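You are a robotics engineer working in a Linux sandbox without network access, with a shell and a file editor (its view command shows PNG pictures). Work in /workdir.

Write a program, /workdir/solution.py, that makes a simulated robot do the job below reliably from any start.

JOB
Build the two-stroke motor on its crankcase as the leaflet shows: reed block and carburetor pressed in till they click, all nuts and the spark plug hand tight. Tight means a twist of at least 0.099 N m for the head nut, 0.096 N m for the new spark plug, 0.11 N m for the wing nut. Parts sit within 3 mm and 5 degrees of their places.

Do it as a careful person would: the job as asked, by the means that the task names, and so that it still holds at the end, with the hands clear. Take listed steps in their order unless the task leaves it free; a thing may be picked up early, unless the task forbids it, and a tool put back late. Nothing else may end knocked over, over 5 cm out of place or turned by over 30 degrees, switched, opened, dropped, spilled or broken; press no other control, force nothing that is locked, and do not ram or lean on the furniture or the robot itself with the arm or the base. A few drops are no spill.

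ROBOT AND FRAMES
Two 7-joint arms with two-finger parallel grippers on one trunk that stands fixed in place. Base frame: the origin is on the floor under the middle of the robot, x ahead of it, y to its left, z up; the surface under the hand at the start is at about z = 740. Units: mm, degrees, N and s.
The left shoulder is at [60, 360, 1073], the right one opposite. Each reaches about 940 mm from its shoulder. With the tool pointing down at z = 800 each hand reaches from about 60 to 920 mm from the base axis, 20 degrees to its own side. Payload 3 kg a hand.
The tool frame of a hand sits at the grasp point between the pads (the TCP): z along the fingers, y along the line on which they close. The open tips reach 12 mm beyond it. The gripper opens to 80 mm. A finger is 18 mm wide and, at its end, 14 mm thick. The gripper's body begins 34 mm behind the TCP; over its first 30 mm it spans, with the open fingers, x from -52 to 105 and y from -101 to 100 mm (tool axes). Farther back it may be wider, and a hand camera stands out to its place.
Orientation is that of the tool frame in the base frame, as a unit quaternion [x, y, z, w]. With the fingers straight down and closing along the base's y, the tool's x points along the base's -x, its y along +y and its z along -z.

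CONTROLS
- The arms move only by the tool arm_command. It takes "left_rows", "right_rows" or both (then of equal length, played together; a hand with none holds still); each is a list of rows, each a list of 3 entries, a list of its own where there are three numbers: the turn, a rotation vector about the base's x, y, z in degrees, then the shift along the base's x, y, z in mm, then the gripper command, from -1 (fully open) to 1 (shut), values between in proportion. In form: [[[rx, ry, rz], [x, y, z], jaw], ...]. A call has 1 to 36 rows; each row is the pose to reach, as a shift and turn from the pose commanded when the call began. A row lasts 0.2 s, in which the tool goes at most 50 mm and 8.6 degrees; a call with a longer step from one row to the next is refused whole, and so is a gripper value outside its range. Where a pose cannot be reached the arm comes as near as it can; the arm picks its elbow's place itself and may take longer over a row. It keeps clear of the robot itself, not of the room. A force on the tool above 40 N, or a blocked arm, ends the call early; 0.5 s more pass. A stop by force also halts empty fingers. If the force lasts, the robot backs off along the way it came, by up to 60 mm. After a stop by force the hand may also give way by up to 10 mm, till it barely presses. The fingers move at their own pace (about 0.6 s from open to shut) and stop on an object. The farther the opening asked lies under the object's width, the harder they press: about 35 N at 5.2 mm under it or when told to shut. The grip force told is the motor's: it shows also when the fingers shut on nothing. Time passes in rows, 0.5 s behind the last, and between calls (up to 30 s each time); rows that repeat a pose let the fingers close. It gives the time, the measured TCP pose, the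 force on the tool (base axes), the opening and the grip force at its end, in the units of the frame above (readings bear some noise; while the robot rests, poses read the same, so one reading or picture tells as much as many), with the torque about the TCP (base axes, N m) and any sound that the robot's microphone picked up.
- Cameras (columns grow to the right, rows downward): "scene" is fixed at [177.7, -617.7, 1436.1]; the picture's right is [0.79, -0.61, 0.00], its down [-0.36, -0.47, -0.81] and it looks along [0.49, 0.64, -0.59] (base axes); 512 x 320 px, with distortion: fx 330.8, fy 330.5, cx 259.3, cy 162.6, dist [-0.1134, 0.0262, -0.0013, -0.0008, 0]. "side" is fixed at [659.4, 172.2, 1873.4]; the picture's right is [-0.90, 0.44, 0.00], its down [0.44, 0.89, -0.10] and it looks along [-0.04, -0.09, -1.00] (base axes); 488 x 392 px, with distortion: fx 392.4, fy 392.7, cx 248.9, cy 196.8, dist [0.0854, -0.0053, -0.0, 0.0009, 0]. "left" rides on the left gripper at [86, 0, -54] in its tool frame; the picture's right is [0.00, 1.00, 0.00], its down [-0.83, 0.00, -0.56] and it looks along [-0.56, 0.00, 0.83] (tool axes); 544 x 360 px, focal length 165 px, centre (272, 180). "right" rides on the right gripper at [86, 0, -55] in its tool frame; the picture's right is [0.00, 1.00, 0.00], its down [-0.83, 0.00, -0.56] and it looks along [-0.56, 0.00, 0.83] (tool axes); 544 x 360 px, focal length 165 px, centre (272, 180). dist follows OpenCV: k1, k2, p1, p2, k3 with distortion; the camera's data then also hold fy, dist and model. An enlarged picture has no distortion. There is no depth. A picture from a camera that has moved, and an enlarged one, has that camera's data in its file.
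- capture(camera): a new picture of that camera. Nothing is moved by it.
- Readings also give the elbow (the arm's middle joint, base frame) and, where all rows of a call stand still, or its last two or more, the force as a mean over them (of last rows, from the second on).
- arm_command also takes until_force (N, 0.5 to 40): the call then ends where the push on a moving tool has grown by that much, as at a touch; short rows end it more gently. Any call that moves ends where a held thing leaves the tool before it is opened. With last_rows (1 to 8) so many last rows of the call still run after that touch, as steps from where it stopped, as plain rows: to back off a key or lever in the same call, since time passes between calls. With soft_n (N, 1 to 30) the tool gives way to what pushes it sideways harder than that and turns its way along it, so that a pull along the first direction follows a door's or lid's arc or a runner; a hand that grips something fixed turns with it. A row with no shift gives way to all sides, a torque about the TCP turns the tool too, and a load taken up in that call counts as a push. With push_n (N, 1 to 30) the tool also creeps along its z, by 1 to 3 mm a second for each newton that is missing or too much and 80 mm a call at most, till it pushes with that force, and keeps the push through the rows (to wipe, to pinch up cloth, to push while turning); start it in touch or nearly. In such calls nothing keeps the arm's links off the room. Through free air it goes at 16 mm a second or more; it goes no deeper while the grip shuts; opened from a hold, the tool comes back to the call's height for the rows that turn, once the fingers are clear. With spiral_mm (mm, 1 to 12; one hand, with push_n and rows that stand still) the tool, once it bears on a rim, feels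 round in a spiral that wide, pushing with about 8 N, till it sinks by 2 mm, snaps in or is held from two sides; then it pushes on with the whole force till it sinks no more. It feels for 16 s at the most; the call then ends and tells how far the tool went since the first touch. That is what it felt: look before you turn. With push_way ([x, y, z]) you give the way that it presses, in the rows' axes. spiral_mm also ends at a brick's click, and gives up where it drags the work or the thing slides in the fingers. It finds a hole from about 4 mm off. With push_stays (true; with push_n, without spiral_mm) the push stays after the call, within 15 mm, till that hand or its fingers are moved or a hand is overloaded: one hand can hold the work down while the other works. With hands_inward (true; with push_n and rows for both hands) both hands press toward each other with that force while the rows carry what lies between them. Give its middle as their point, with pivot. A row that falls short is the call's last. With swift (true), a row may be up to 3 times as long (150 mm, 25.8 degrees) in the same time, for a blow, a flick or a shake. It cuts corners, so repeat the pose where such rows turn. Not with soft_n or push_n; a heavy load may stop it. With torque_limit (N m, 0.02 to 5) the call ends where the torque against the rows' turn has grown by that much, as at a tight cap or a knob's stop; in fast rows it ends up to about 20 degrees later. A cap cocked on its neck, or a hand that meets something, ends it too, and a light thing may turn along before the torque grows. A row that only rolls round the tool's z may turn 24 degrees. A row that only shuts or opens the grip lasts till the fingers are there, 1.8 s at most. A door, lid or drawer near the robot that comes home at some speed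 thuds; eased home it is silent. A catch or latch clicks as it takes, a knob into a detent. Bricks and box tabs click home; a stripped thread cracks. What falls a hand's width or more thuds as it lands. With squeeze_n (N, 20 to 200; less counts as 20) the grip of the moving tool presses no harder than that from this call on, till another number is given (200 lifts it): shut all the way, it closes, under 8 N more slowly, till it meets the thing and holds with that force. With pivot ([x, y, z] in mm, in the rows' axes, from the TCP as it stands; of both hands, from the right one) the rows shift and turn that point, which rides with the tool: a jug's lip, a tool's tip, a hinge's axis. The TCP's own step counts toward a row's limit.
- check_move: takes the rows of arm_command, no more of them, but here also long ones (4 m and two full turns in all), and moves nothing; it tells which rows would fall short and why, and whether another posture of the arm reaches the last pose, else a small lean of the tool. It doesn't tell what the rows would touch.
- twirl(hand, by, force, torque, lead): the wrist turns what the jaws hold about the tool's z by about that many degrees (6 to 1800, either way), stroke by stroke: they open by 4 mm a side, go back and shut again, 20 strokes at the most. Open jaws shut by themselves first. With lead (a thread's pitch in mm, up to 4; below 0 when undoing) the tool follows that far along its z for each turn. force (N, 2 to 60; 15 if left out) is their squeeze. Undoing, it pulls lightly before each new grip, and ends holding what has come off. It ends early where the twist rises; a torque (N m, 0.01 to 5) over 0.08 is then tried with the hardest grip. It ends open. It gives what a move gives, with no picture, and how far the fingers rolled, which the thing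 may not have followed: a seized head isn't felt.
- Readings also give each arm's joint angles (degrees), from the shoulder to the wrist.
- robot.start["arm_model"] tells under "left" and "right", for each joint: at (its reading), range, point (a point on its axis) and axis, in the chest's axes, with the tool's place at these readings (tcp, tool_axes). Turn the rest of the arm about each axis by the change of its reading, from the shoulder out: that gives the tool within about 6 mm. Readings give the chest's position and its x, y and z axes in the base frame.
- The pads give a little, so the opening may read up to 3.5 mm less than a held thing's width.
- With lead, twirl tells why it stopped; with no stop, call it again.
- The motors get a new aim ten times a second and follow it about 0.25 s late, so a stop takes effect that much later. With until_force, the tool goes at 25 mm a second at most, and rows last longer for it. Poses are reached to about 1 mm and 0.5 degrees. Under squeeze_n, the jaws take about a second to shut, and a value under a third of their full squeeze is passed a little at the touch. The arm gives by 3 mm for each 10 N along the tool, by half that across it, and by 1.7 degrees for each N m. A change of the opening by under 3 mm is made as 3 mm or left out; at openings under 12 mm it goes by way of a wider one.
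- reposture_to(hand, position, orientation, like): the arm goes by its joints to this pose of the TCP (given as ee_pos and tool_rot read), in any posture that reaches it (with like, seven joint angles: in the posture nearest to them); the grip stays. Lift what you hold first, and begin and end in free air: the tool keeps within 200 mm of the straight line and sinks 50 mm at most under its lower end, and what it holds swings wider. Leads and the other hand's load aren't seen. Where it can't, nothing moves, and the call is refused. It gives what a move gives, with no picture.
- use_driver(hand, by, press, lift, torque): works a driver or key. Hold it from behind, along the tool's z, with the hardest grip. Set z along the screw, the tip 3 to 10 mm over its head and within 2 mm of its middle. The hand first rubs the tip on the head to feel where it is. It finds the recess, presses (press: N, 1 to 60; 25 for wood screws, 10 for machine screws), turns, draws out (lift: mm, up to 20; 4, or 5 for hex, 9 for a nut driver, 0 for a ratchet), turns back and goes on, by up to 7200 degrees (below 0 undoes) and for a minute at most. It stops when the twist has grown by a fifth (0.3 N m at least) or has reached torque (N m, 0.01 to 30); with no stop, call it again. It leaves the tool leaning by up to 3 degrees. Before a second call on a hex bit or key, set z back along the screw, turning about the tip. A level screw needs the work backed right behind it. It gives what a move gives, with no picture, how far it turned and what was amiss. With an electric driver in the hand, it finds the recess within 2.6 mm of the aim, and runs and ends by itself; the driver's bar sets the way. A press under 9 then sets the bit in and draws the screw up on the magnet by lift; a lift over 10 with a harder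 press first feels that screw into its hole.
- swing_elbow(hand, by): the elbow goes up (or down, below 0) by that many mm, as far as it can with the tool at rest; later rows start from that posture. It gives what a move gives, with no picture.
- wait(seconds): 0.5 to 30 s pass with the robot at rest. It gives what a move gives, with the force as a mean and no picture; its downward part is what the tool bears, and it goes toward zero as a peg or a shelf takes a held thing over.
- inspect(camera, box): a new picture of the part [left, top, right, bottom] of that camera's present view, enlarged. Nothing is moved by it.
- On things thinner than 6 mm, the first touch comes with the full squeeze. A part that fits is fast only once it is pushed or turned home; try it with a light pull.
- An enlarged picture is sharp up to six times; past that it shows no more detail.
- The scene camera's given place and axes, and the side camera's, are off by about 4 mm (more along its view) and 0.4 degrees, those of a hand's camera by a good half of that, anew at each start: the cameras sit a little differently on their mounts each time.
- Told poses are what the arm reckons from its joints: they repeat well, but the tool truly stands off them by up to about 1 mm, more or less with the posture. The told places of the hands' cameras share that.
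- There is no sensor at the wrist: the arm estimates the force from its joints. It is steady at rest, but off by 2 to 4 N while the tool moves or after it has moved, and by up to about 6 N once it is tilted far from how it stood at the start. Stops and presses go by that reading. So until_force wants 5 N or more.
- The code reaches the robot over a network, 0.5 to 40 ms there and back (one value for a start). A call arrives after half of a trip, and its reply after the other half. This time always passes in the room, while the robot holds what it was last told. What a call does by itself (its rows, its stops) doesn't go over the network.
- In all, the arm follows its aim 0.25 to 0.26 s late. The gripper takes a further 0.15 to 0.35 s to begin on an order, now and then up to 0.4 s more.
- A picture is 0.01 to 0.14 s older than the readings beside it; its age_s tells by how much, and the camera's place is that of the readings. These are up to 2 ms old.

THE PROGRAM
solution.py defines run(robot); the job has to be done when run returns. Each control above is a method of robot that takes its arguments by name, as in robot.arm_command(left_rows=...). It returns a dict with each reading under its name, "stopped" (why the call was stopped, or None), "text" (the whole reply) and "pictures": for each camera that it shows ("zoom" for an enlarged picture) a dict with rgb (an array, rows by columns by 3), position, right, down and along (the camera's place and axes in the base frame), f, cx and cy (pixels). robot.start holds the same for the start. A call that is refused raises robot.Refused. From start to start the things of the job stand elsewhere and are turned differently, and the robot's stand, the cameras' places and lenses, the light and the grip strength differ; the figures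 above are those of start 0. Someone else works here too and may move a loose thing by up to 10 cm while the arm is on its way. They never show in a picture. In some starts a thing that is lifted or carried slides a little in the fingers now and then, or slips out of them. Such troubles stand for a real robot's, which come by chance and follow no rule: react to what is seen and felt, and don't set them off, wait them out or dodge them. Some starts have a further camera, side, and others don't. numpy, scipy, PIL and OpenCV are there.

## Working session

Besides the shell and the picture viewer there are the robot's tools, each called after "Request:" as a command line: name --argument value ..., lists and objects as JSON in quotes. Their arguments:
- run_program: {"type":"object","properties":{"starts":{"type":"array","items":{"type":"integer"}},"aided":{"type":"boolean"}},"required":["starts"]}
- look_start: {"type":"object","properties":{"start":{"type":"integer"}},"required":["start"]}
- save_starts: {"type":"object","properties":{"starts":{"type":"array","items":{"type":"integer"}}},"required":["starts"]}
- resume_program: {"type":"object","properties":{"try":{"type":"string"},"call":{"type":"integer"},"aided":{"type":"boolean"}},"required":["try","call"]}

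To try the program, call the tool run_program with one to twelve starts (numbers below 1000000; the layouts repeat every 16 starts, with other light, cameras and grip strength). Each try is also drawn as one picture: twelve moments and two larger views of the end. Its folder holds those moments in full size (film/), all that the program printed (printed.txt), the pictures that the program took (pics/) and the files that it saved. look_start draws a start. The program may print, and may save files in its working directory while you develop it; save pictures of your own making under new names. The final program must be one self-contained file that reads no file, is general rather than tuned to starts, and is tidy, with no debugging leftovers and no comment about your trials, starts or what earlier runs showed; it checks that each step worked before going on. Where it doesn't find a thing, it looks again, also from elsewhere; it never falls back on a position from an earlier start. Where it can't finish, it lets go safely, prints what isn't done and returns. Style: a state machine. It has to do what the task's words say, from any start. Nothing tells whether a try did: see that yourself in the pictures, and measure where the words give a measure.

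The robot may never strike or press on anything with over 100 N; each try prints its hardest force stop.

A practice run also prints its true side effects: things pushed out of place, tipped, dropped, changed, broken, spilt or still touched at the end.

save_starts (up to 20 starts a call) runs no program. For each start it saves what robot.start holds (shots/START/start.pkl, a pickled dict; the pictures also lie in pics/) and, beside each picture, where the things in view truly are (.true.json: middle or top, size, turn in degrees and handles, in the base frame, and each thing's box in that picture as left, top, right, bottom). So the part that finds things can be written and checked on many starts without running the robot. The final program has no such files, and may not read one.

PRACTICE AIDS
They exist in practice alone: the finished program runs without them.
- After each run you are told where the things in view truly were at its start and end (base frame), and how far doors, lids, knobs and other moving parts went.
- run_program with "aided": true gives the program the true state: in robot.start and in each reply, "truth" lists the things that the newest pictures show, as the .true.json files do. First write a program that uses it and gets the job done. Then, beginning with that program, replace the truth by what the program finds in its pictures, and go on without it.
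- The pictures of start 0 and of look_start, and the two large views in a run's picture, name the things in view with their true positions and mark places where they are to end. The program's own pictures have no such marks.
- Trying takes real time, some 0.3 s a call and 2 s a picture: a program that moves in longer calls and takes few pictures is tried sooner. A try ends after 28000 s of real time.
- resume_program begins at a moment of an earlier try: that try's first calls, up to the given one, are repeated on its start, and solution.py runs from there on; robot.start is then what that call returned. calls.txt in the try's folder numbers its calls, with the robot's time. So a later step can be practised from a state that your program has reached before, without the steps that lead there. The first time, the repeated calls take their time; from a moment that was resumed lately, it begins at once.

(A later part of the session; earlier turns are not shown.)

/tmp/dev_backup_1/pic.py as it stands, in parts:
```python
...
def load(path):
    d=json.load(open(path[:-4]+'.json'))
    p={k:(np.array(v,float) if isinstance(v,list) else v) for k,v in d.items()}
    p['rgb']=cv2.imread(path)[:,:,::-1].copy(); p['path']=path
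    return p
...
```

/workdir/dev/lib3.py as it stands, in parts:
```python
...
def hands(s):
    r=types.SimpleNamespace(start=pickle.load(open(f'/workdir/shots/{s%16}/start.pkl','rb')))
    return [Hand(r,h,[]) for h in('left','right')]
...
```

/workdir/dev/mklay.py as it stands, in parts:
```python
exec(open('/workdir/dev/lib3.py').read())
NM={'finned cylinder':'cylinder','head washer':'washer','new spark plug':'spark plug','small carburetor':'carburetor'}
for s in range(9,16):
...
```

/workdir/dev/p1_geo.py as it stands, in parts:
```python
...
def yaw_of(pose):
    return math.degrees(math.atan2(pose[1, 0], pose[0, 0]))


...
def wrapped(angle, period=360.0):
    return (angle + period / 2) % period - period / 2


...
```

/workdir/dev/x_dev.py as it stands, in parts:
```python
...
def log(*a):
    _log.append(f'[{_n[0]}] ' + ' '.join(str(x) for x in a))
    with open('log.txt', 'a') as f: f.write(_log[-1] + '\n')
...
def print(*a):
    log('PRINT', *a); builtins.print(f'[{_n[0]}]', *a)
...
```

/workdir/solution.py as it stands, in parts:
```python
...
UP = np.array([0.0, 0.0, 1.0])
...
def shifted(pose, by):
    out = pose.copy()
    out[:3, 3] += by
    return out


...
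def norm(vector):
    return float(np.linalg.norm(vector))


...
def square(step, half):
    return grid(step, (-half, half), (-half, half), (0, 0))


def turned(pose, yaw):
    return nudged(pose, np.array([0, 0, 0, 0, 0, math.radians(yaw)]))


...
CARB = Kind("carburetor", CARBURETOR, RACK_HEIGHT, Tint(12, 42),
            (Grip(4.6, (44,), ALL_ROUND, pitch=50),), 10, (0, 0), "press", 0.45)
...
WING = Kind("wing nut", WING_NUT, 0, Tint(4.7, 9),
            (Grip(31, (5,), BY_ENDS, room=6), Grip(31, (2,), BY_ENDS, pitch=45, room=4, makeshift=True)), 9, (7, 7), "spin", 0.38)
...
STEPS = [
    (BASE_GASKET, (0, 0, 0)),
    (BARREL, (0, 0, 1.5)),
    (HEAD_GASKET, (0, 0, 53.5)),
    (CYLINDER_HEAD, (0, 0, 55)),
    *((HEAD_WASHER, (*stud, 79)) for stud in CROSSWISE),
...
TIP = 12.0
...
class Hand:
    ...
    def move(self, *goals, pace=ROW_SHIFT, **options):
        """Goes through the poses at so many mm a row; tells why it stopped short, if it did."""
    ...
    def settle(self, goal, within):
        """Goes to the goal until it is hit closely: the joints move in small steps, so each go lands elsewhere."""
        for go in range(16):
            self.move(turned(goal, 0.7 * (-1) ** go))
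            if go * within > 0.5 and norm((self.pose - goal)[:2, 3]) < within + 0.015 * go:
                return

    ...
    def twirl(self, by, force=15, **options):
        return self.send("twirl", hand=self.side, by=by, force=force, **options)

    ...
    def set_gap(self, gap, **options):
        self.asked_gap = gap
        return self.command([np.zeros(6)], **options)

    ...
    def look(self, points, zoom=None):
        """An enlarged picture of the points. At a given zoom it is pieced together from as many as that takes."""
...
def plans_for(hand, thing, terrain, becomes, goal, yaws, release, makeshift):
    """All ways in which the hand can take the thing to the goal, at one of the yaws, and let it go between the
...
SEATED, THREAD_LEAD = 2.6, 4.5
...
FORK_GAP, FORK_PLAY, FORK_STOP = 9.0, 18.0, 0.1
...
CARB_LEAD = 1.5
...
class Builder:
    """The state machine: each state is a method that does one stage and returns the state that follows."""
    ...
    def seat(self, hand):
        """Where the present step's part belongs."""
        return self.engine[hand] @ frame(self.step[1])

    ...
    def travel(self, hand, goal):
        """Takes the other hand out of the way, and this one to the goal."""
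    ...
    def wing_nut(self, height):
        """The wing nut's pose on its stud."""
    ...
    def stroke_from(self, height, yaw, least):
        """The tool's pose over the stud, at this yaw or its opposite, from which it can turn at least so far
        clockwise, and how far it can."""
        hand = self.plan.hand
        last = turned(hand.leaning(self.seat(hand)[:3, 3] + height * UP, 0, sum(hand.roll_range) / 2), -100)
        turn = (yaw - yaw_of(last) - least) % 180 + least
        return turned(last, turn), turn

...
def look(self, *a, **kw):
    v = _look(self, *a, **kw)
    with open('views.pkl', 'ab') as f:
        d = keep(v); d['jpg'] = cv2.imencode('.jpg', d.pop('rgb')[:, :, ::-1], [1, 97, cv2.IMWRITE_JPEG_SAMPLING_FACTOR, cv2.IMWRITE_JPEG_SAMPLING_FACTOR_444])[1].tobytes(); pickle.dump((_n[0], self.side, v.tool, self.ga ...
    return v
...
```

```bash
cd /workdir; for r in 039_start0 043_start5 055_start117 061_start203 063_start203; do echo == $r; grep TRUTH runs/$r/log.txt | grep -E "wing|reed" | head -5 | cut -c1-520; done; grep -l TRUTH runs/04[36]*/log.txt runs/055*/log.txt | while read f; do echo $f $(grep -c "TRUTH (" $f); done; ls runs/046_start96 runs/046_start96/pics | grep -v "jpg\|png" | head -60; cat runs/046_start96/printed.txt
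```

```text
== 039_start0
[523] TRUTH ('head nut', [755.0, 53.0, 909.0], -38.0, 0, [903.0, 915.0]) ('head nut', [755.0, 107.0, 909.0], -2.0, 0, [903.0, 915.0]) ('head nut', [715.0, 107.0, 909.0], 33.0, 0, [903.0, 915.0]) ('head nut', [715.0, 53.0, 909.0], -90.0, 0, [903.0, 915.0]) ('wing nut', [735.0, -22.0, 931.0], -91.0, 0, [922.0, 940.0])
[642] TRUTH ('filter cover', [735.0, -22.0, 912.0], -43.0, 0, [907.0, 917.0]) ('reed block', [735.0, -22.0, 820.0], 89.0, 0, [800.0, 841.0]) ('small carburetor', [735.0, -36.0, 879.0], -92.0, 0, [831.0, 926.0]) ('wing nut', [735.0, -22.0, 926.0], -177.0, 0, [917.0, 935.0])
[645] TRUTH ('head nut', [755.0, 53.0, 909.0], -38.0, 0, [903.0, 915.0]) ('head nut', [755.0, 107.0, 909.0], -2.0, 0, [903.0, 915.0]) ('head nut', [715.0, 107.0, 909.0], 33.0, 0, [903.0, 915.0]) ('head nut', [715.0, 53.0, 909.0], -90.0, 0, [903.0, 915.0]) ('wing nut', [735.0, -22.0, 926.0], -177.0, 0, [917.0, 935.0])
== 043_start5
[363] TRUTH ('reed block', [884.0, -451.0, 767.0], -65.0, 1, [746.0, 787.0]) ('parts block', [890.0, -462.0, 753.0], -65.0, 0, [740.0, 766.0])
[364] TRUTH ('reed block', [884.0, -451.0, 767.0], -65.0, 1, [746.0, 787.0]) ('parts block', [890.0, -462.0, 753.0], -65.0, 0, [740.0, 766.0])
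[405] TRUTH ('reed block', [735.0, -222.0, 821.0], 91.0, 0, [800.0, 841.0]) ('parts block', [890.0, -462.0, 753.0], -65.0, 0, [740.0, 766.0])
[532] TRUTH ('head nut', [755.0, -147.0, 909.0], -53.0, 0, [903.0, 915.0]) ('head nut', [715.0, -147.0, 909.0], -120.0, 0, [903.0, 915.0]) ('head nut', [715.0, -93.0, 909.0], -57.0, 0, [903.0, 915.0]) ('head nut', [755.0, -93.0, 909.0], -1.0, 0, [903.0, 915.0]) ('wing nut', [735.0, -222.0, 931.0], -90.0, 0, [922.0, 940.0])
[650] TRUTH ('filter cover', [736.0, -221.0, 912.0], -58.0, 0, [907.0, 917.0]) ('reed block', [735.0, -222.0, 820.0], 91.0, 0, [800.0, 841.0]) ('small carburetor', [735.0, -236.0, 879.0], -89.0, 0, [831.0, 926.0]) ('wing nut', [735.0, -222.0, 926.0], -167.0, 0, [917.0, 935.0])
== 055_start117
[305] TRUTH ('head nut', [755.0, -147.0, 909.0], -58.0, 0, [903.0, 915.0]) ('head nut', [683.0, -314.0, 746.0], -63.0, 0, [740.0, 752.0]) ('head nut', [715.0, -93.0, 909.0], -60.0, 0, [903.0, 915.0]) ('head nut', [755.0, -93.0, 909.0], -3.0, 0, [903.0, 915.0]) ('wing nut', [683.0, -436.0, 749.0], -70.0, 0, [740.0, 758.0])
[383] TRUTH ('reed block', [735.0, -222.0, 821.0], 91.0, 0, [800.0, 841.0]) ('parts block', [890.0, -463.0, 753.0], -65.0, 0, [740.0, 766.0])
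[545] TRUTH ('head nut', [755.0, -147.0, 909.0], -58.0, 0, [903.0, 915.0]) ('head nut', [715.0, -147.0, 909.0], -124.0, 0, [903.0, 915.0]) ('head nut', [715.0, -93.0, 909.0], -60.0, 0, [903.0, 915.0]) ('head nut', [755.0, -93.0, 909.0], -3.0, 0, [903.0, 915.0]) ('wing nut', [735.0, -222.0, 931.0], -91.0, 0, [922.0, 940.0])
[666] TRUTH ('filter cover', [736.0, -221.0, 912.0], -30.0, 0, [907.0, 917.0]) ('reed block', [735.0, -222.0, 820.0], 89.0, 0, [800.0, 841.0]) ('small carburetor', [735.0, -236.0, 879.0], -91.0, 0, [831.0, 926.0]) ('wing nut', [735.0, -222.0, 926.0], -169.0, 0, [917.0, 935.0])
[679] TRUTH ('filter cover', [736.0, -221.0, 912.0], -31.0, 0, [907.0, 917.0]) ('reed block', [735.0, -222.0, 820.0], 89.0, 0, [800.0, 841.0]) ('small carburetor', [735.0, -236.0, 879.0], -91.0, 0, [831.0, 926.0])
== 061_start203
[708] TRUTH ('filter dish', [735.0, -22.0, 889.0], -101.0, 0, [883.0, 894.0]) ('pleated filter', [735.0, -22.0, 900.0], -101.0, 0, [886.0, 914.0]) ('filter cover', [735.0, -22.0, 912.0], 7.0, 0, [907.0, 917.0]) ('small carburetor', [735.0, -36.0, 879.0], -90.0, 0, [831.0, 926.0]) ('wing nut', [735.0, -22.0, 927.0], 151.0, 0, [918.0, 936.0])
[747] TRUTH ('filter cover', [735.0, -22.0, 912.0], 8.0, 0, [907.0, 917.0]) ('reed block', [735.0, -22.0, 820.0], -91.0, 0, [800.0, 841.0]) ('small carburetor', [735.0, -36.0, 879.0], -89.0, 0, [831.0, 926.0]) ('wing nut', [735.0, -22.0, 926.0], 152.0, 0, [917.0, 935.0])
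[762] TRUTH ('filter cover', [735.0, -22.0, 912.0], 8.0, 0, [907.0, 917.0]) ('reed block', [735.0, -22.0, 820.0], -91.0, 0, [800.0, 841.0]) ('small carburetor', [735.0, -36.0, 879.0], -89.0, 0, [831.0, 926.0]) ('wing nut', [735.0, -22.0, 926.0], 153.0, 0, [917.0, 935.0])
[774] TRUTH ('filter dish', [735.0, -22.0, 889.0], -100.0, 0, [883.0, 894.0]) ('pleated filter', [735.0, -22.0, 900.0], -100.0, 0, [886.0, 914.0]) ('filter cover', [735.0, -22.0, 912.0], 8.0, 0, [907.0, 917.0]) ('small carburetor', [735.0, -36.0, 879.0], -89.0, 0, [831.0, 926.0]) ('wing nut', [735.0, -22.0, 926.0], 153.0, 0, [917.0, 935.0])
[897] TRUTH ('wing nut', [735.0, -22.0, 931.0], 90.0, 0, [922.0, 940.0])
== 063_start203
[904] TRUTH ('filter dish', [735.0, -21.0, 889.0], -79.0, 0, [883.0, 894.0]) ('pleated filter', [735.0, -22.0, 900.0], -79.0, 0, [886.0, 914.0]) ('filter cover', [735.0, -22.0, 912.0], 29.0, 0, [907.0, 917.0]) ('small carburetor', [735.0, -36.0, 879.0], -90.0, 0, [831.0, 926.0]) ('wing nut', [735.0, -22.0, 926.0], -146.0, 0, [917.0, 935.0])
[1121] TRUTH ('filter dish', [735.0, -21.0, 889.0], -80.0, 0, [883.0, 894.0]) ('pleated filter', [735.0, -22.0, 900.0], -79.0, 0, [886.0, 914.0]) ('filter cover', [735.0, -22.0, 912.0], 29.0, 0, [907.0, 917.0]) ('small carburetor', [735.0, -36.0, 879.0], -90.0, 0, [831.0, 926.0]) ('wing nut', [735.0, -22.0, 926.0], -150.0, 0, [917.0, 935.0])
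runs/043_start13/log.txt 26
runs/043_start4/log.txt 24
runs/043_start5/log.txt 257
runs/043_start6/log.txt 25
runs/046_start103/log.txt 33
runs/046_start104/log.txt 26
runs/046_start105/log.txt 28
runs/046_start107/log.txt 24
runs/046_start108/log.txt 40
runs/046_start110/log.txt 11
runs/046_start111/log.txt 26
runs/046_start96/log.txt 29
runs/046_start97/log.txt 25
runs/046_start98/log.txt 4
runs/046_start99/log.txt 27
runs/055_start112/log.txt 30
runs/055_start113/log.txt 5
runs/055_start116/log.txt 50
runs/055_start117/log.txt 28
runs/055_start118/log.txt 32
runs/055_start121/log.txt 29
runs/055_start124/log.txt 27
runs/055_start125/log.txt 31
runs/046_start96:
calls.txt
film
first.pkl
log.txt
pics
printed.txt
solution.py
state_109.pkl
state_130.pkl
state_150.pkl
state_170.pkl
state_190.pkl
state_210.pkl
state_234.pkl
state_258.pkl
state_274.pkl
state_299.pkl
state_324.pkl
state_358.pkl
state_374.pkl
state_398.pkl
state_420.pkl
state_43.pkl
state_441.pkl
state_462.pkl
state_483.pkl
state_506.pkl
state_64.pkl
state_726.pkl
state_88.pkl
views.pkl

runs/046_start96/pics:
000_left.json
000_right.json
000_scene.json
000_side.json
004_zoom.json
007_zoom.json
009_zoom.json
012_zoom.json
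014_zoom.json
017_zoom.json
023_zoom.json
025_zoom.json
028_zoom.json
030_zoom.json
033_zoom.json
035_zoom.json
039_zoom.json
040_zoom.json
041_zoom.json
042_zoom.json
043_zoom.json
044_zoom.json
048_zoom.json
049_zoom.json
050_zoom.json
051_zoom.json
[486] wing nut: the wing nut isn't where it was
[574] wing nut: stopped in row 4 (right hand): the force on the tool changed by as much as was asked; the commanded pose now lies on the row's line, as far along as the tool got
[728] The motor is built.
```

```bash
cd /workdir; cat > /tmp/t64.py <<'E'
exec(open('/workdir/dev/lib3.py').read())
import os
def truth(lay):
    T={}
    for f in glob.glob(f'shots/{lay}/**/*.true.json',recursive=True):
        j=json.load(open(f)); j=j if isinstance(j,list) else j.get('things',j)
        for x in j: T[x['name']]=x['yaw']
    return T
for r in sorted(glob.glob('runs/0[345]*_*')):
    if not os.path.exists(r+'/log.txt'): continue
    L=open(r+'/log.txt').read()
    if 'RUN_DOWN' not in L or not glob.glob(r+'/state_*.pkl'): continue
    lay=int(r.split('start')[1])%16; T=truth(lay)
    S=sorted((pickle.load(open(f,'rb')) for f in glob.glob(r+'/state_*.pkl')),key=lambda d:d['n'])
    out=[]
    for name,tn in (('reed block','reed block'),('wing nut','wing nut'),('cylinder head','cylinder head')):
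        before=[p for d in S for k,p in d['loose'] if k==name]; after=[p for d in S for k,p in d['fitted'] if k==name]
        if not before or not after or tn not in T: out.append('?'); continue
        y=wrapped(T[tn]+yaw_of(S[-1]['engine'][0])+yaw_of(after[0])-yaw_of(before[-1]))
        out.append('%s %4.0f (init %4.0f est %4.0f)'%(name[:4],y,T[tn],yaw_of(before[-1])))
    w=re.findall(r'NOTE wing nut \[.*?\] (\S+)',L)
    print(r[5:],lay,' | '.join(out),'last',w[-1])
E
python /tmp/t64.py
```

```text
035_start0 0 ? | ? | ? last -42.66
036_start1 1 ? | ? | cyli   90 (init -112 est   68) last -89.96
036_start10 10 ? | ? | cyli   90 (init -108 est   72) last 86.46
036_start11 11 ? | ? | cyli  -90 (init  -58 est  -58) last 89.19
036_start2 2 ? | ? | cyli  -90 (init -114 est   66) last -37.83
036_start3 3 ? | ? | cyli   90 (init -129 est   51) last -35.0
036_start8 8 ? | ? | cyli   90 (init -116 est   64) last -51.55
039_start0 0 ? | ? | ? last 2.71
043_start13 13 ? | ? | cyli  -90 (init  -63 est  -63) last -58.24
043_start4 4 ? | ? | cyli  -90 (init  -75 est  -75) last -55.46
043_start5 5 ? | ? | cyli -134 (init  -89 est  -45) last -81.91
043_start6 6 reed  -90 (init -102 est   78) | ? | cyli -145 (init  -85 est  -30) last -54.85
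046_start103 7 ? | ? | cyli   90 (init -117 est   63) last -69.37
046_start104 8 ? | ? | cyli   90 (init -116 est   64) last -64.94
046_start105 9 reed   91 (init  -92 est   87) | wing  -79 (init  -82 est   86) | cyli   90 (init -106 est   73) last -62.35
046_start107 11 ? | ? | cyli  -90 (init  -58 est  -58) last -56.23
046_start108 12 ? | ? | cyli  -90 (init  -92 est   87) last -62.23
046_start96 0 ? | ? | cyli  -90 (init  -99 est   81) last -61.37
046_start97 1 ? | ? | cyli   90 (init -112 est   68) last -59.68
046_start99 3 ? | ? | cyli   90 (init -129 est   51) last -62.11
055_start112 0 ? | ? | cyli  -90 (init  -99 est   80) last -62.79
055_start116 4 ? | ? | cyli  -91 (init  -75 est  -74) last -63.17
055_start117 5 ? | ? | cyli -134 (init  -89 est  135) last -63.08
055_start118 6 reed  -90 (init -102 est   78) | ? | cyli -145 (init  -85 est  -30) last -71.77
055_start121 9 reed   90 (init  -92 est   88) | wing  -90 (init  -82 est  -83) | cyli   90 (init -106 est   74) last -68.23
055_start124 12 ? | ? | cyli  -90 (init  -92 est  -92) last -64.34
058_start200 8 ? | ? | cyli   90 (init -116 est   64) last -63.54
058_start201 9 reed   90 (init  -92 est   88) | wing  -90 (init  -82 est  -82) | cyli   90 (init -106 est   74) last -63.17
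058_start202 10 ? | ? | cyli   90 (init -108 est   72) last -67.32
058_start203 11 ? | ? | cyli  -90 (init  -58 est  -58) last 38.17
058_start204 12 ? | ? | cyli  -90 (init  -92 est  -92) last 40.3
058_start205 13 ? | ? | cyli  -90 (init  -63 est  -63) last -64.59
058_start206 14 ? | ? | cyli  -90 (init  -78 est  -78) last 42.48
058_start207 15 ? | ? | cyli  -91 (init  -66 est  -66) last 37.18
```

```bash
cd /workdir; cat > /tmp/t64.py <<'E'
exec(open('/workdir/dev/lib3.py').read())
import os
for r in sorted(glob.glob('runs/0[345]*_*')):
    if not os.path.exists(r+'/log.txt'): continue
    L=open(r+'/log.txt').read()
    if 'RUN_DOWN' not in L or not glob.glob(r+'/state_*.pkl'): continue
    lay=int(r.split('start')[1])%16
    S=sorted((pickle.load(open(f,'rb')) for f in glob.glob(r+'/state_*.pkl')),key=lambda d:d['n'])
    out=[]
    for name in ('reed block','wing nut'):
        before=[p for d in S for k,p in d['loose'] if k==name]; after=[p for d in S for k,p in d['fitted'] if k==name]
        if not before or not after: out.append('?'); continue
        t=wrapped(yaw_of(before[-1])+90,180)-90
        y=wrapped(t+yaw_of(S[-1]['engine'][0])+yaw_of(after[0])-yaw_of(before[-1]))
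        out.append('%s %4.0f (init %4.0f %4.0f)'%(name[:4],y,t,wrapped(yaw_of(before[0])+90,180)-90))
    w=re.findall(r'NOTE wing nut \[.*?\] (\S+)',L)
    tr=re.findall(r"\('reed block', \[73\d\.0, \S+ 82\d\.0\], (\S+),",L)
    print(r[5:],lay,' | '.join(out),'last',w[-1],'first',w[0],tr[-1:])
E
python /tmp/t64.py
```

```text
035_start0 0 ? | wing  -90 (init  -64  -64) last -42.66 first -90.28 []
036_start1 1 reed   90 (init  -73  -73) | ? last -89.96 first -89.96 []
036_start10 10 reed   90 (init  -93  -93) | ? last 86.46 first 89.61 []
036_start11 11 reed  -90 (init -113 -114) | ? last 89.19 first 89.19 []
036_start2 2 reed  -90 (init -124 -124) | ? last -37.83 first 90.38 []
036_start3 3 reed  -90 (init  -98  -98) | wing  -90 (init  -97  -97) last -35.0 first 91.49 []
036_start8 8 reed   90 (init  -78  -78) | wing  -90 (init  -90  -90) last -51.55 first 90.16 []
039_start0 0 ? | wing  -90 (init  -64  -64) last 2.71 first -90.19 ['89.0']
043_start13 13 reed   90 (init  -44  -79) | wing  -90 (init  -75  -75) last -58.24 first -90.34 []
043_start4 4 reed  -90 (init -111 -111) | wing  -90 (init  -97  -97) last -55.46 first -84.81 []
043_start5 5 reed   90 (init  -64  -65) | ? last -81.91 first 90.38 ['92.0']
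043_start6 6 reed  -90 (init -102 -102) | wing  -90 (init  -61  -61) last -54.85 first -89.6 ['-92.0']
046_start103 7 reed   90 (init -101 -100) | wing  -90 (init  -85  -96) last -69.37 first -89.33 ['88.0']
046_start104 8 reed   90 (init  -78  -78) | wing  -90 (init  -91  -91) last -64.94 first -88.03 ['88.0']
046_start105 9 reed   90 (init  -93  -92) | wing  -90 (init  -94  -83) last -62.35 first -88.36 ['89.0']
046_start107 11 reed  -90 (init -113 -113) | wing  -90 (init -129 -129) last -56.23 first -86.47 []
046_start108 12 reed   90 (init  -85  -85) | wing  -90 (init  -71  -59) last -62.23 first -82.52 []
046_start96 0 reed  -90 (init  -30 -107) | wing  -90 (init  -65  -20) last -61.37 first 89.49 []
046_start97 1 reed   90 (init  -72  -72) | wing  -90 (init  -69  -69) last -59.68 first -81.33 []
046_start99 3 reed  -90 (init  -98  -98) | wing  -90 (init  -89  -89) last -62.11 first -88.09 []
055_start112 0 reed  -90 (init -106 -106) | wing  -90 (init  -64  -64) last -62.79 first -87.97 []
055_start116 4 reed  -90 (init -110 -111) | wing  -90 (init  -75 -180) last -63.17 first 78.06 []
055_start117 5 reed   90 (init  -65  -65) | wing  -90 (init  -70  -82) last -63.08 first -88.49 ['89.0']
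055_start118 6 reed  -90 (init -102 -102) | wing  -90 (init  -61  -61) last -71.77 first 91.94 []
055_start121 9 reed   90 (init  -92  -92) | wing  -90 (init  -83  -83) last -68.23 first 81.33 []
055_start124 12 reed   90 (init  -85  -85) | wing  -90 (init  -59  -59) last -64.34 first -93.64 ['88.0']
058_start200 8 reed   90 (init  -78  -78) | wing  -90 (init  -80  -80) last -63.54 first -88.58 []
058_start201 9 reed   90 (init  -92  -92) | wing  -90 (init  -82  -82) last -63.17 first -89.63 []
058_start202 10 reed   90 (init  -93  -93) | wing  -90 (init -112 -112) last -67.32 first -84.73 []
058_start203 11 reed  -90 (init -113 -113) | wing  -90 (init -129 -129) last 38.17 first -89.81 []
058_start204 12 reed   90 (init  -85  -85) | wing  -90 (init  -59  -59) last 40.3 first -89.18 []
058_start205 13 reed  -90 (init  -45  -79) | wing  -90 (init  -75  -75) last -64.59 first -84.78 []
058_start206 14 reed   90 (init  -95  -95) | wing  -90 (init -118 -118) last 42.48 first -86.06 []
058_start207 15 reed  -90 (init -100 -100) | wing  -90 (init  -97  -97) last 37.18 first 87.08 []
```

```bash
cd /workdir; sed -n 80,130p dev/x_dev.py | cut -c1-220; cat dev/build.py
```

```text
    b.loose = [Thing(KINDS[k], p) for k, p in d['loose']]; b.fitted = [Thing(KINDS[k], p) for k, p in d['fitted']]; b.surveys = d['surveys']
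    b.sounds[:] = d.get('sounds', ['snap'] * sum(t.kind.finish == 'press' for t in b.fitted))
    for h in b.hands: h.calibrated = True
    return b
def _wrap(name):
    f = getattr(Builder, name)
    def g(self):
        if name == 'choose':
            dump(self)
            if len(self.fitted) >= STOP_AT: return None
        log(name.upper(), (self.step[0].name if len(self.fitted) < len(STEPS) else ''), len(self.fitted))
        if name == 'recover':
            for cam in ('scene', (self.plan.hand.side if self.plan else 'right')): self.hands[0].robot.capture(camera=cam); tr(self, self.step[0].name.split()[-1][:5])
        nm = self.step[0].name.split()[-1][:5]
        r = f(self)
        if name == 'choose' and self.plan:
            p = self.plan; log('  plan', p.hand.side, round(p.cost), desc(p.thing.pose), 'hold', desc(p.hold @ frame(pitch=180)), 'rock', p.rock, 'yaw', p.yaw, 'rel', round(p.release, 1), 'spot', p.spot is not None and d
        if name == 'verify': tr(self, nm)
        if name == 'survey': log('  found', len(self.loose), [(t.kind.name, t.pose[:2, 3].round()) for t in self.loose] if len(self.loose) != len(STEPS) - len(self.fitted) else '')
        return r
    g.__name__ = name
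    setattr(Builder, name, g)
for _name in STATES.split(): _wrap(_name)
_run = run
def run(robot):
    robot = Proxy(robot); t = time.time()
    try:
        if STATE is None:
            d = {k: v for k, v in robot.start.items() if k not in ('pictures', 'truth')}
            d['pictures'] = {s: {k: v for k, v in robot.start['pictures'][s].items() if k != 'rgb'} for s in ('left', 'right')}
            pickle.dump(d, open('first.pkl', 'wb'))
            _run(robot)
        else:
            open('first.pkl', 'wb').write(zlib.decompress(base64.b64decode(FIRST)))
            b = restore(robot, pickle.loads(zlib.decompress(base64.b64decode(STATE))))
            Builder.__init__ = lambda self, r: self.__dict__.update(b.__dict__)
            Builder.find_crankcase = EXPERIMENT if 'EXPERIMENT' in globals() else lambda self: self.choose
            _run(robot)
    except Exception:
        print(traceback.format_exc()[-900:])
    log('END', round(time.time() - t))
def tr(self,*names):
    t=self.hands[0].robot.truth or []
    log('TRUTH',*[(x['name'],x['centre'],x['yaw'],x['tilt'],x['foot_top_z']) for x in t if any(n in x['name'] for n in names)])
def TT(self,hand):
    tr(self,'wing','carb','reed','cover')
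import sys, glob, base64, zlib, re
# build.py final | dev [stop_at] [state.pkl] [experiment.py]
parts=['p1_geo','p2_view','p3_shapes','p3b_parts','p4_hand','p5_plan','p5b_find','p6_job']
src=''.join(open(f'/workdir/dev/{p}.py').read() for p in parts)
if sys.argv[1]=='final':
    src=''.join(l for l in src.splitlines(True) if not l.lstrip().startswith(('note(','TT(')))
else:
    stop=int(sys.argv[2]) if len(sys.argv)>2 else 99
    job=open('/workdir/dev/p6_job.py').read()
    states=sorted(set(re.findall(r'(?:return|else|state =) self\.(\w+)(?=\s*(?:$|if ))',job,re.M))&set(re.findall(r'def (\w+)\(self\)',job))-{'step'})
    src+=f'\nSTOP_AT={stop}\nSTATES={" ".join(states)!r}\n'
    enc=lambda f:base64.b64encode(zlib.compress(open(f,'rb').read())).decode()
    if len(sys.argv)>3 and sys.argv[3]!="-":
        src+=f'STATE={enc(sys.argv[3])!r}\nFIRST={enc(sys.argv[3].rsplit("/",1)[0]+"/first.pkl")!r}\n'
    else: src+='STATE=None\n'
    src+=open('/workdir/dev/x_dev.py').read()
    if len(sys.argv)>4: src+=open(sys.argv[4]).read()
open('/workdir/solution.py','w').write(src); compile(src,'s','exec'); print(len(src.split('\n')),'lines')
```

```bash
cd /workdir; cat > dev/e13.py <<'E'

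import os
_start=int(re.findall(r'start(\d+)',os.getcwd())[-1]) if 'start' in os.getcwd() else None
STEPS[:]=[STEPS[i] for i in (8,13,14,18)]+[s for i,s in enumerate(STEPS) if i not in (8,13,14,18)]
FORK_STOP=0.55
OFFSET=[None]
def true_yaw(self,name,place=None):
    t=[x for x in self.hands[0].robot.truth or [] if name in x['name'] and (place is None or norm(np.array(x['centre'][:2])-place[:2])<8)]
    return (t[0]['yaw'],t[0]['centre'][2]) if t else None
def to_seat(self, thing, terrain):
    part = thing.kind.part
    if OFFSET[0] is None:
        key=_start if _start is not None else int(self.hands[0].robot.start['truth'][0]['centre'][1])
        OFFSET[0]=(0,7,-7,45,-45,180,0,90)[key%8]; log('OFFSET',OFFSET[0],key,os.getcwd())
    rise = part.entry - THREAD_LEAD if part.finish == "screw" else 0.0
    yaws = np.arange(0, 360, part.shape.period if part.shape.period > 60 else 15) + CARB_LEAD * (part is CARB)+OFFSET[0]*(part is WING)
    if part is WING and OFFSET[0]==180:
        flip=abs(wrapped(yaw_of(thing.pose)+90))<90
        yaws=np.array([180 if flip else 0])
    for hand in self.hands:
        yield from plans_for(hand, thing, terrain, part, shifted(self.seat(hand), rise * UP), yaws, part.release, False)
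Builder.to_seat=to_seat
_screw=Builder.screw
def screw(self):
    hand=self.plan.hand; place=self.seat(hand)[:3,3]
    def see(tag):
        hand.look(place+square(12,12)); log('HEADNUT',tag,true_yaw(self,'head nut',place))
    see('start'); out=_screw(self); see('tight')
    hand.twirl(-110,30,torque=1.0); see('loosened')
    for t in (0.03,0.06,0.10,0.16,0.22):
        stop=hand.twirl(150,30,torque=t); see((t,str(stop)[:20]))
    return out
Builder.screw=screw
def stroke(self,by,torque,force=40):
    hand=self.plan.hand; h=self.thread_left
    self.travel(hand,self.stroke_from(22+TIP,self.nut_yaw+90,45)[0]); hand.set_gap(42)
    p=self.wing_nut(h)
    start,_=self.stroke_from(h+6+TIP,yaw_of(p)+90,45)
    hand.move(shifted(start,(hand.pose-start)[2,3]*UP)); hand.move(start,pace=4,until_force=8)
    start[:2,3]=p[:2,3]; hand.settle(start,0.35)
    stop=hand.twirl(by,force,torque=torque)
    hand.set_gap(42); q=self.wing_nut(h); hand.move(shifted(hand.pose,20*UP))
    d=wrapped(yaw_of(q)-yaw_of(p),180); self.total-=d; self.nut_yaw=yaw_of(q)
    log('STROKE',by,torque,'turned',round(-d,1),'total',round(self.total,1),'yaw',round(yaw_of(q),1),true_yaw(self,'wing'),str(stop)[:30],self.sounds[-2:])
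    return stop
_run_down=Builder.run_down
def run_down(self):
    hand=self.plan.hand
    hand.look(self.seat(hand)[:3,3]-40*UP+square(40,40)); log('DROP',true_yaw(self,'wing'),true_yaw(self,'carb'),true_yaw(self,'reed'))
    _run_down(self)
    nut=self.plan.thing; self.total=(5-self.thread_left)*450; hard=False
    log('DOWN',self.total,true_yaw(self,'wing'))
    while self.total<2950 and not hard:
        start, room = self.stroke_from(self.thread_left + 11 + TIP, yaw_of(nut.pose), FORK_PLAY + 30)
        hand.settle(shifted(start, 11 * UP), 0.6); hand.move(start, pace=3, until_force=6)
        turn=0
        while turn+22+FORK_PLAY<=room and not hard:
            turn+=22; hand.move(turned(start,-turn-FORK_PLAY)); f=hand.reading[hand.side+'_finger_force']
            log('FORK',round(self.total+turn),'gap',hand.gap,'force',f,'Mz',hand.reading[hand.side+'_moment'][2]); hard=f>7 or hand.gap>10.5
        hand.move(turned(start,-turn)); hand.move(shifted(hand.aim, 12 * UP), pace=6)
        before, nut.pose = nut.pose, self.wing_nut(self.thread_left - turn/450)
        lag = (turn - yaw_of(before) + yaw_of(nut.pose) + 40) % 180 - 40
        self.total+=turn-lag; self.thread_left=5-self.total/450
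        log('TOTAL',round(self.total),true_yaw(self,'wing'),true_yaw(self,'carb'))
    self.nut_yaw=yaw_of(nut.pose)
    stroke(self,-40,1.0)
    for t in (0.05,0.11,0.16): stroke(self,40,t)
    return None
Builder.run_down=run_down
E
python dev/build.py dev 99 - dev/e13.py; grep -n "^import\|^from" solution.py
```

```text
2165 lines
1:import contextlib
2:import copy
3:import functools
4:import itertools
5:import math
6:import re
7:from dataclasses import dataclass, field, replace
9:import cv2
10:import numpy as np
11:from scipy.spatial.transform import Rotation
1974:import pickle, time, sys, base64, zlib, builtins, traceback
2097:import os
```

```bash
cd /workdir; python - <<'E'
import json,glob
T={}
for lay in range(16):
    for f in glob.glob(f'shots/{lay}/**/*.true.json',recursive=True):
        j=json.load(open(f)); j=j if isinstance(j,list) else j.get('things',j)
        for x in j:
            if x['name']=='finned cylinder': T[lay]=x['centre'][:2]
print(T)
s=open('dev/e13.py').read()
s=s.replace("key=_start if _start is not None else int(self.hands[0].robot.start['truth'][0]['centre'][1])",
 "c=[x for x in self.hands[0].robot.start['truth'] if x['name']=='finned cylinder'][0]['centre'][:2]; T=%r; key=min(T,key=lambda k:norm(np.array(T[k])-c))"%T)
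open('dev/e13.py','w').write(s)
E
python dev/build.py dev 99 - dev/e13.py
```

```text
{0: [785.0, 240.0], 1: [850.0, 202.0], 2: [849.0, 174.0], 3: [800.0, 249.0], 4: [809.0, 272.0], 5: [815.0, 56.0], 6: [821.0, 212.0], 7: [816.0, 241.0], 8: [825.0, 205.0], 9: [829.0, 232.0], 10: [820.0, 228.0], 11: [859.0, 226.0], 12: [822.0, 264.0], 13: [826.0, 219.0], 14: [836.0, 249.0], 15: [833.0, 266.0]}
2165 lines
```

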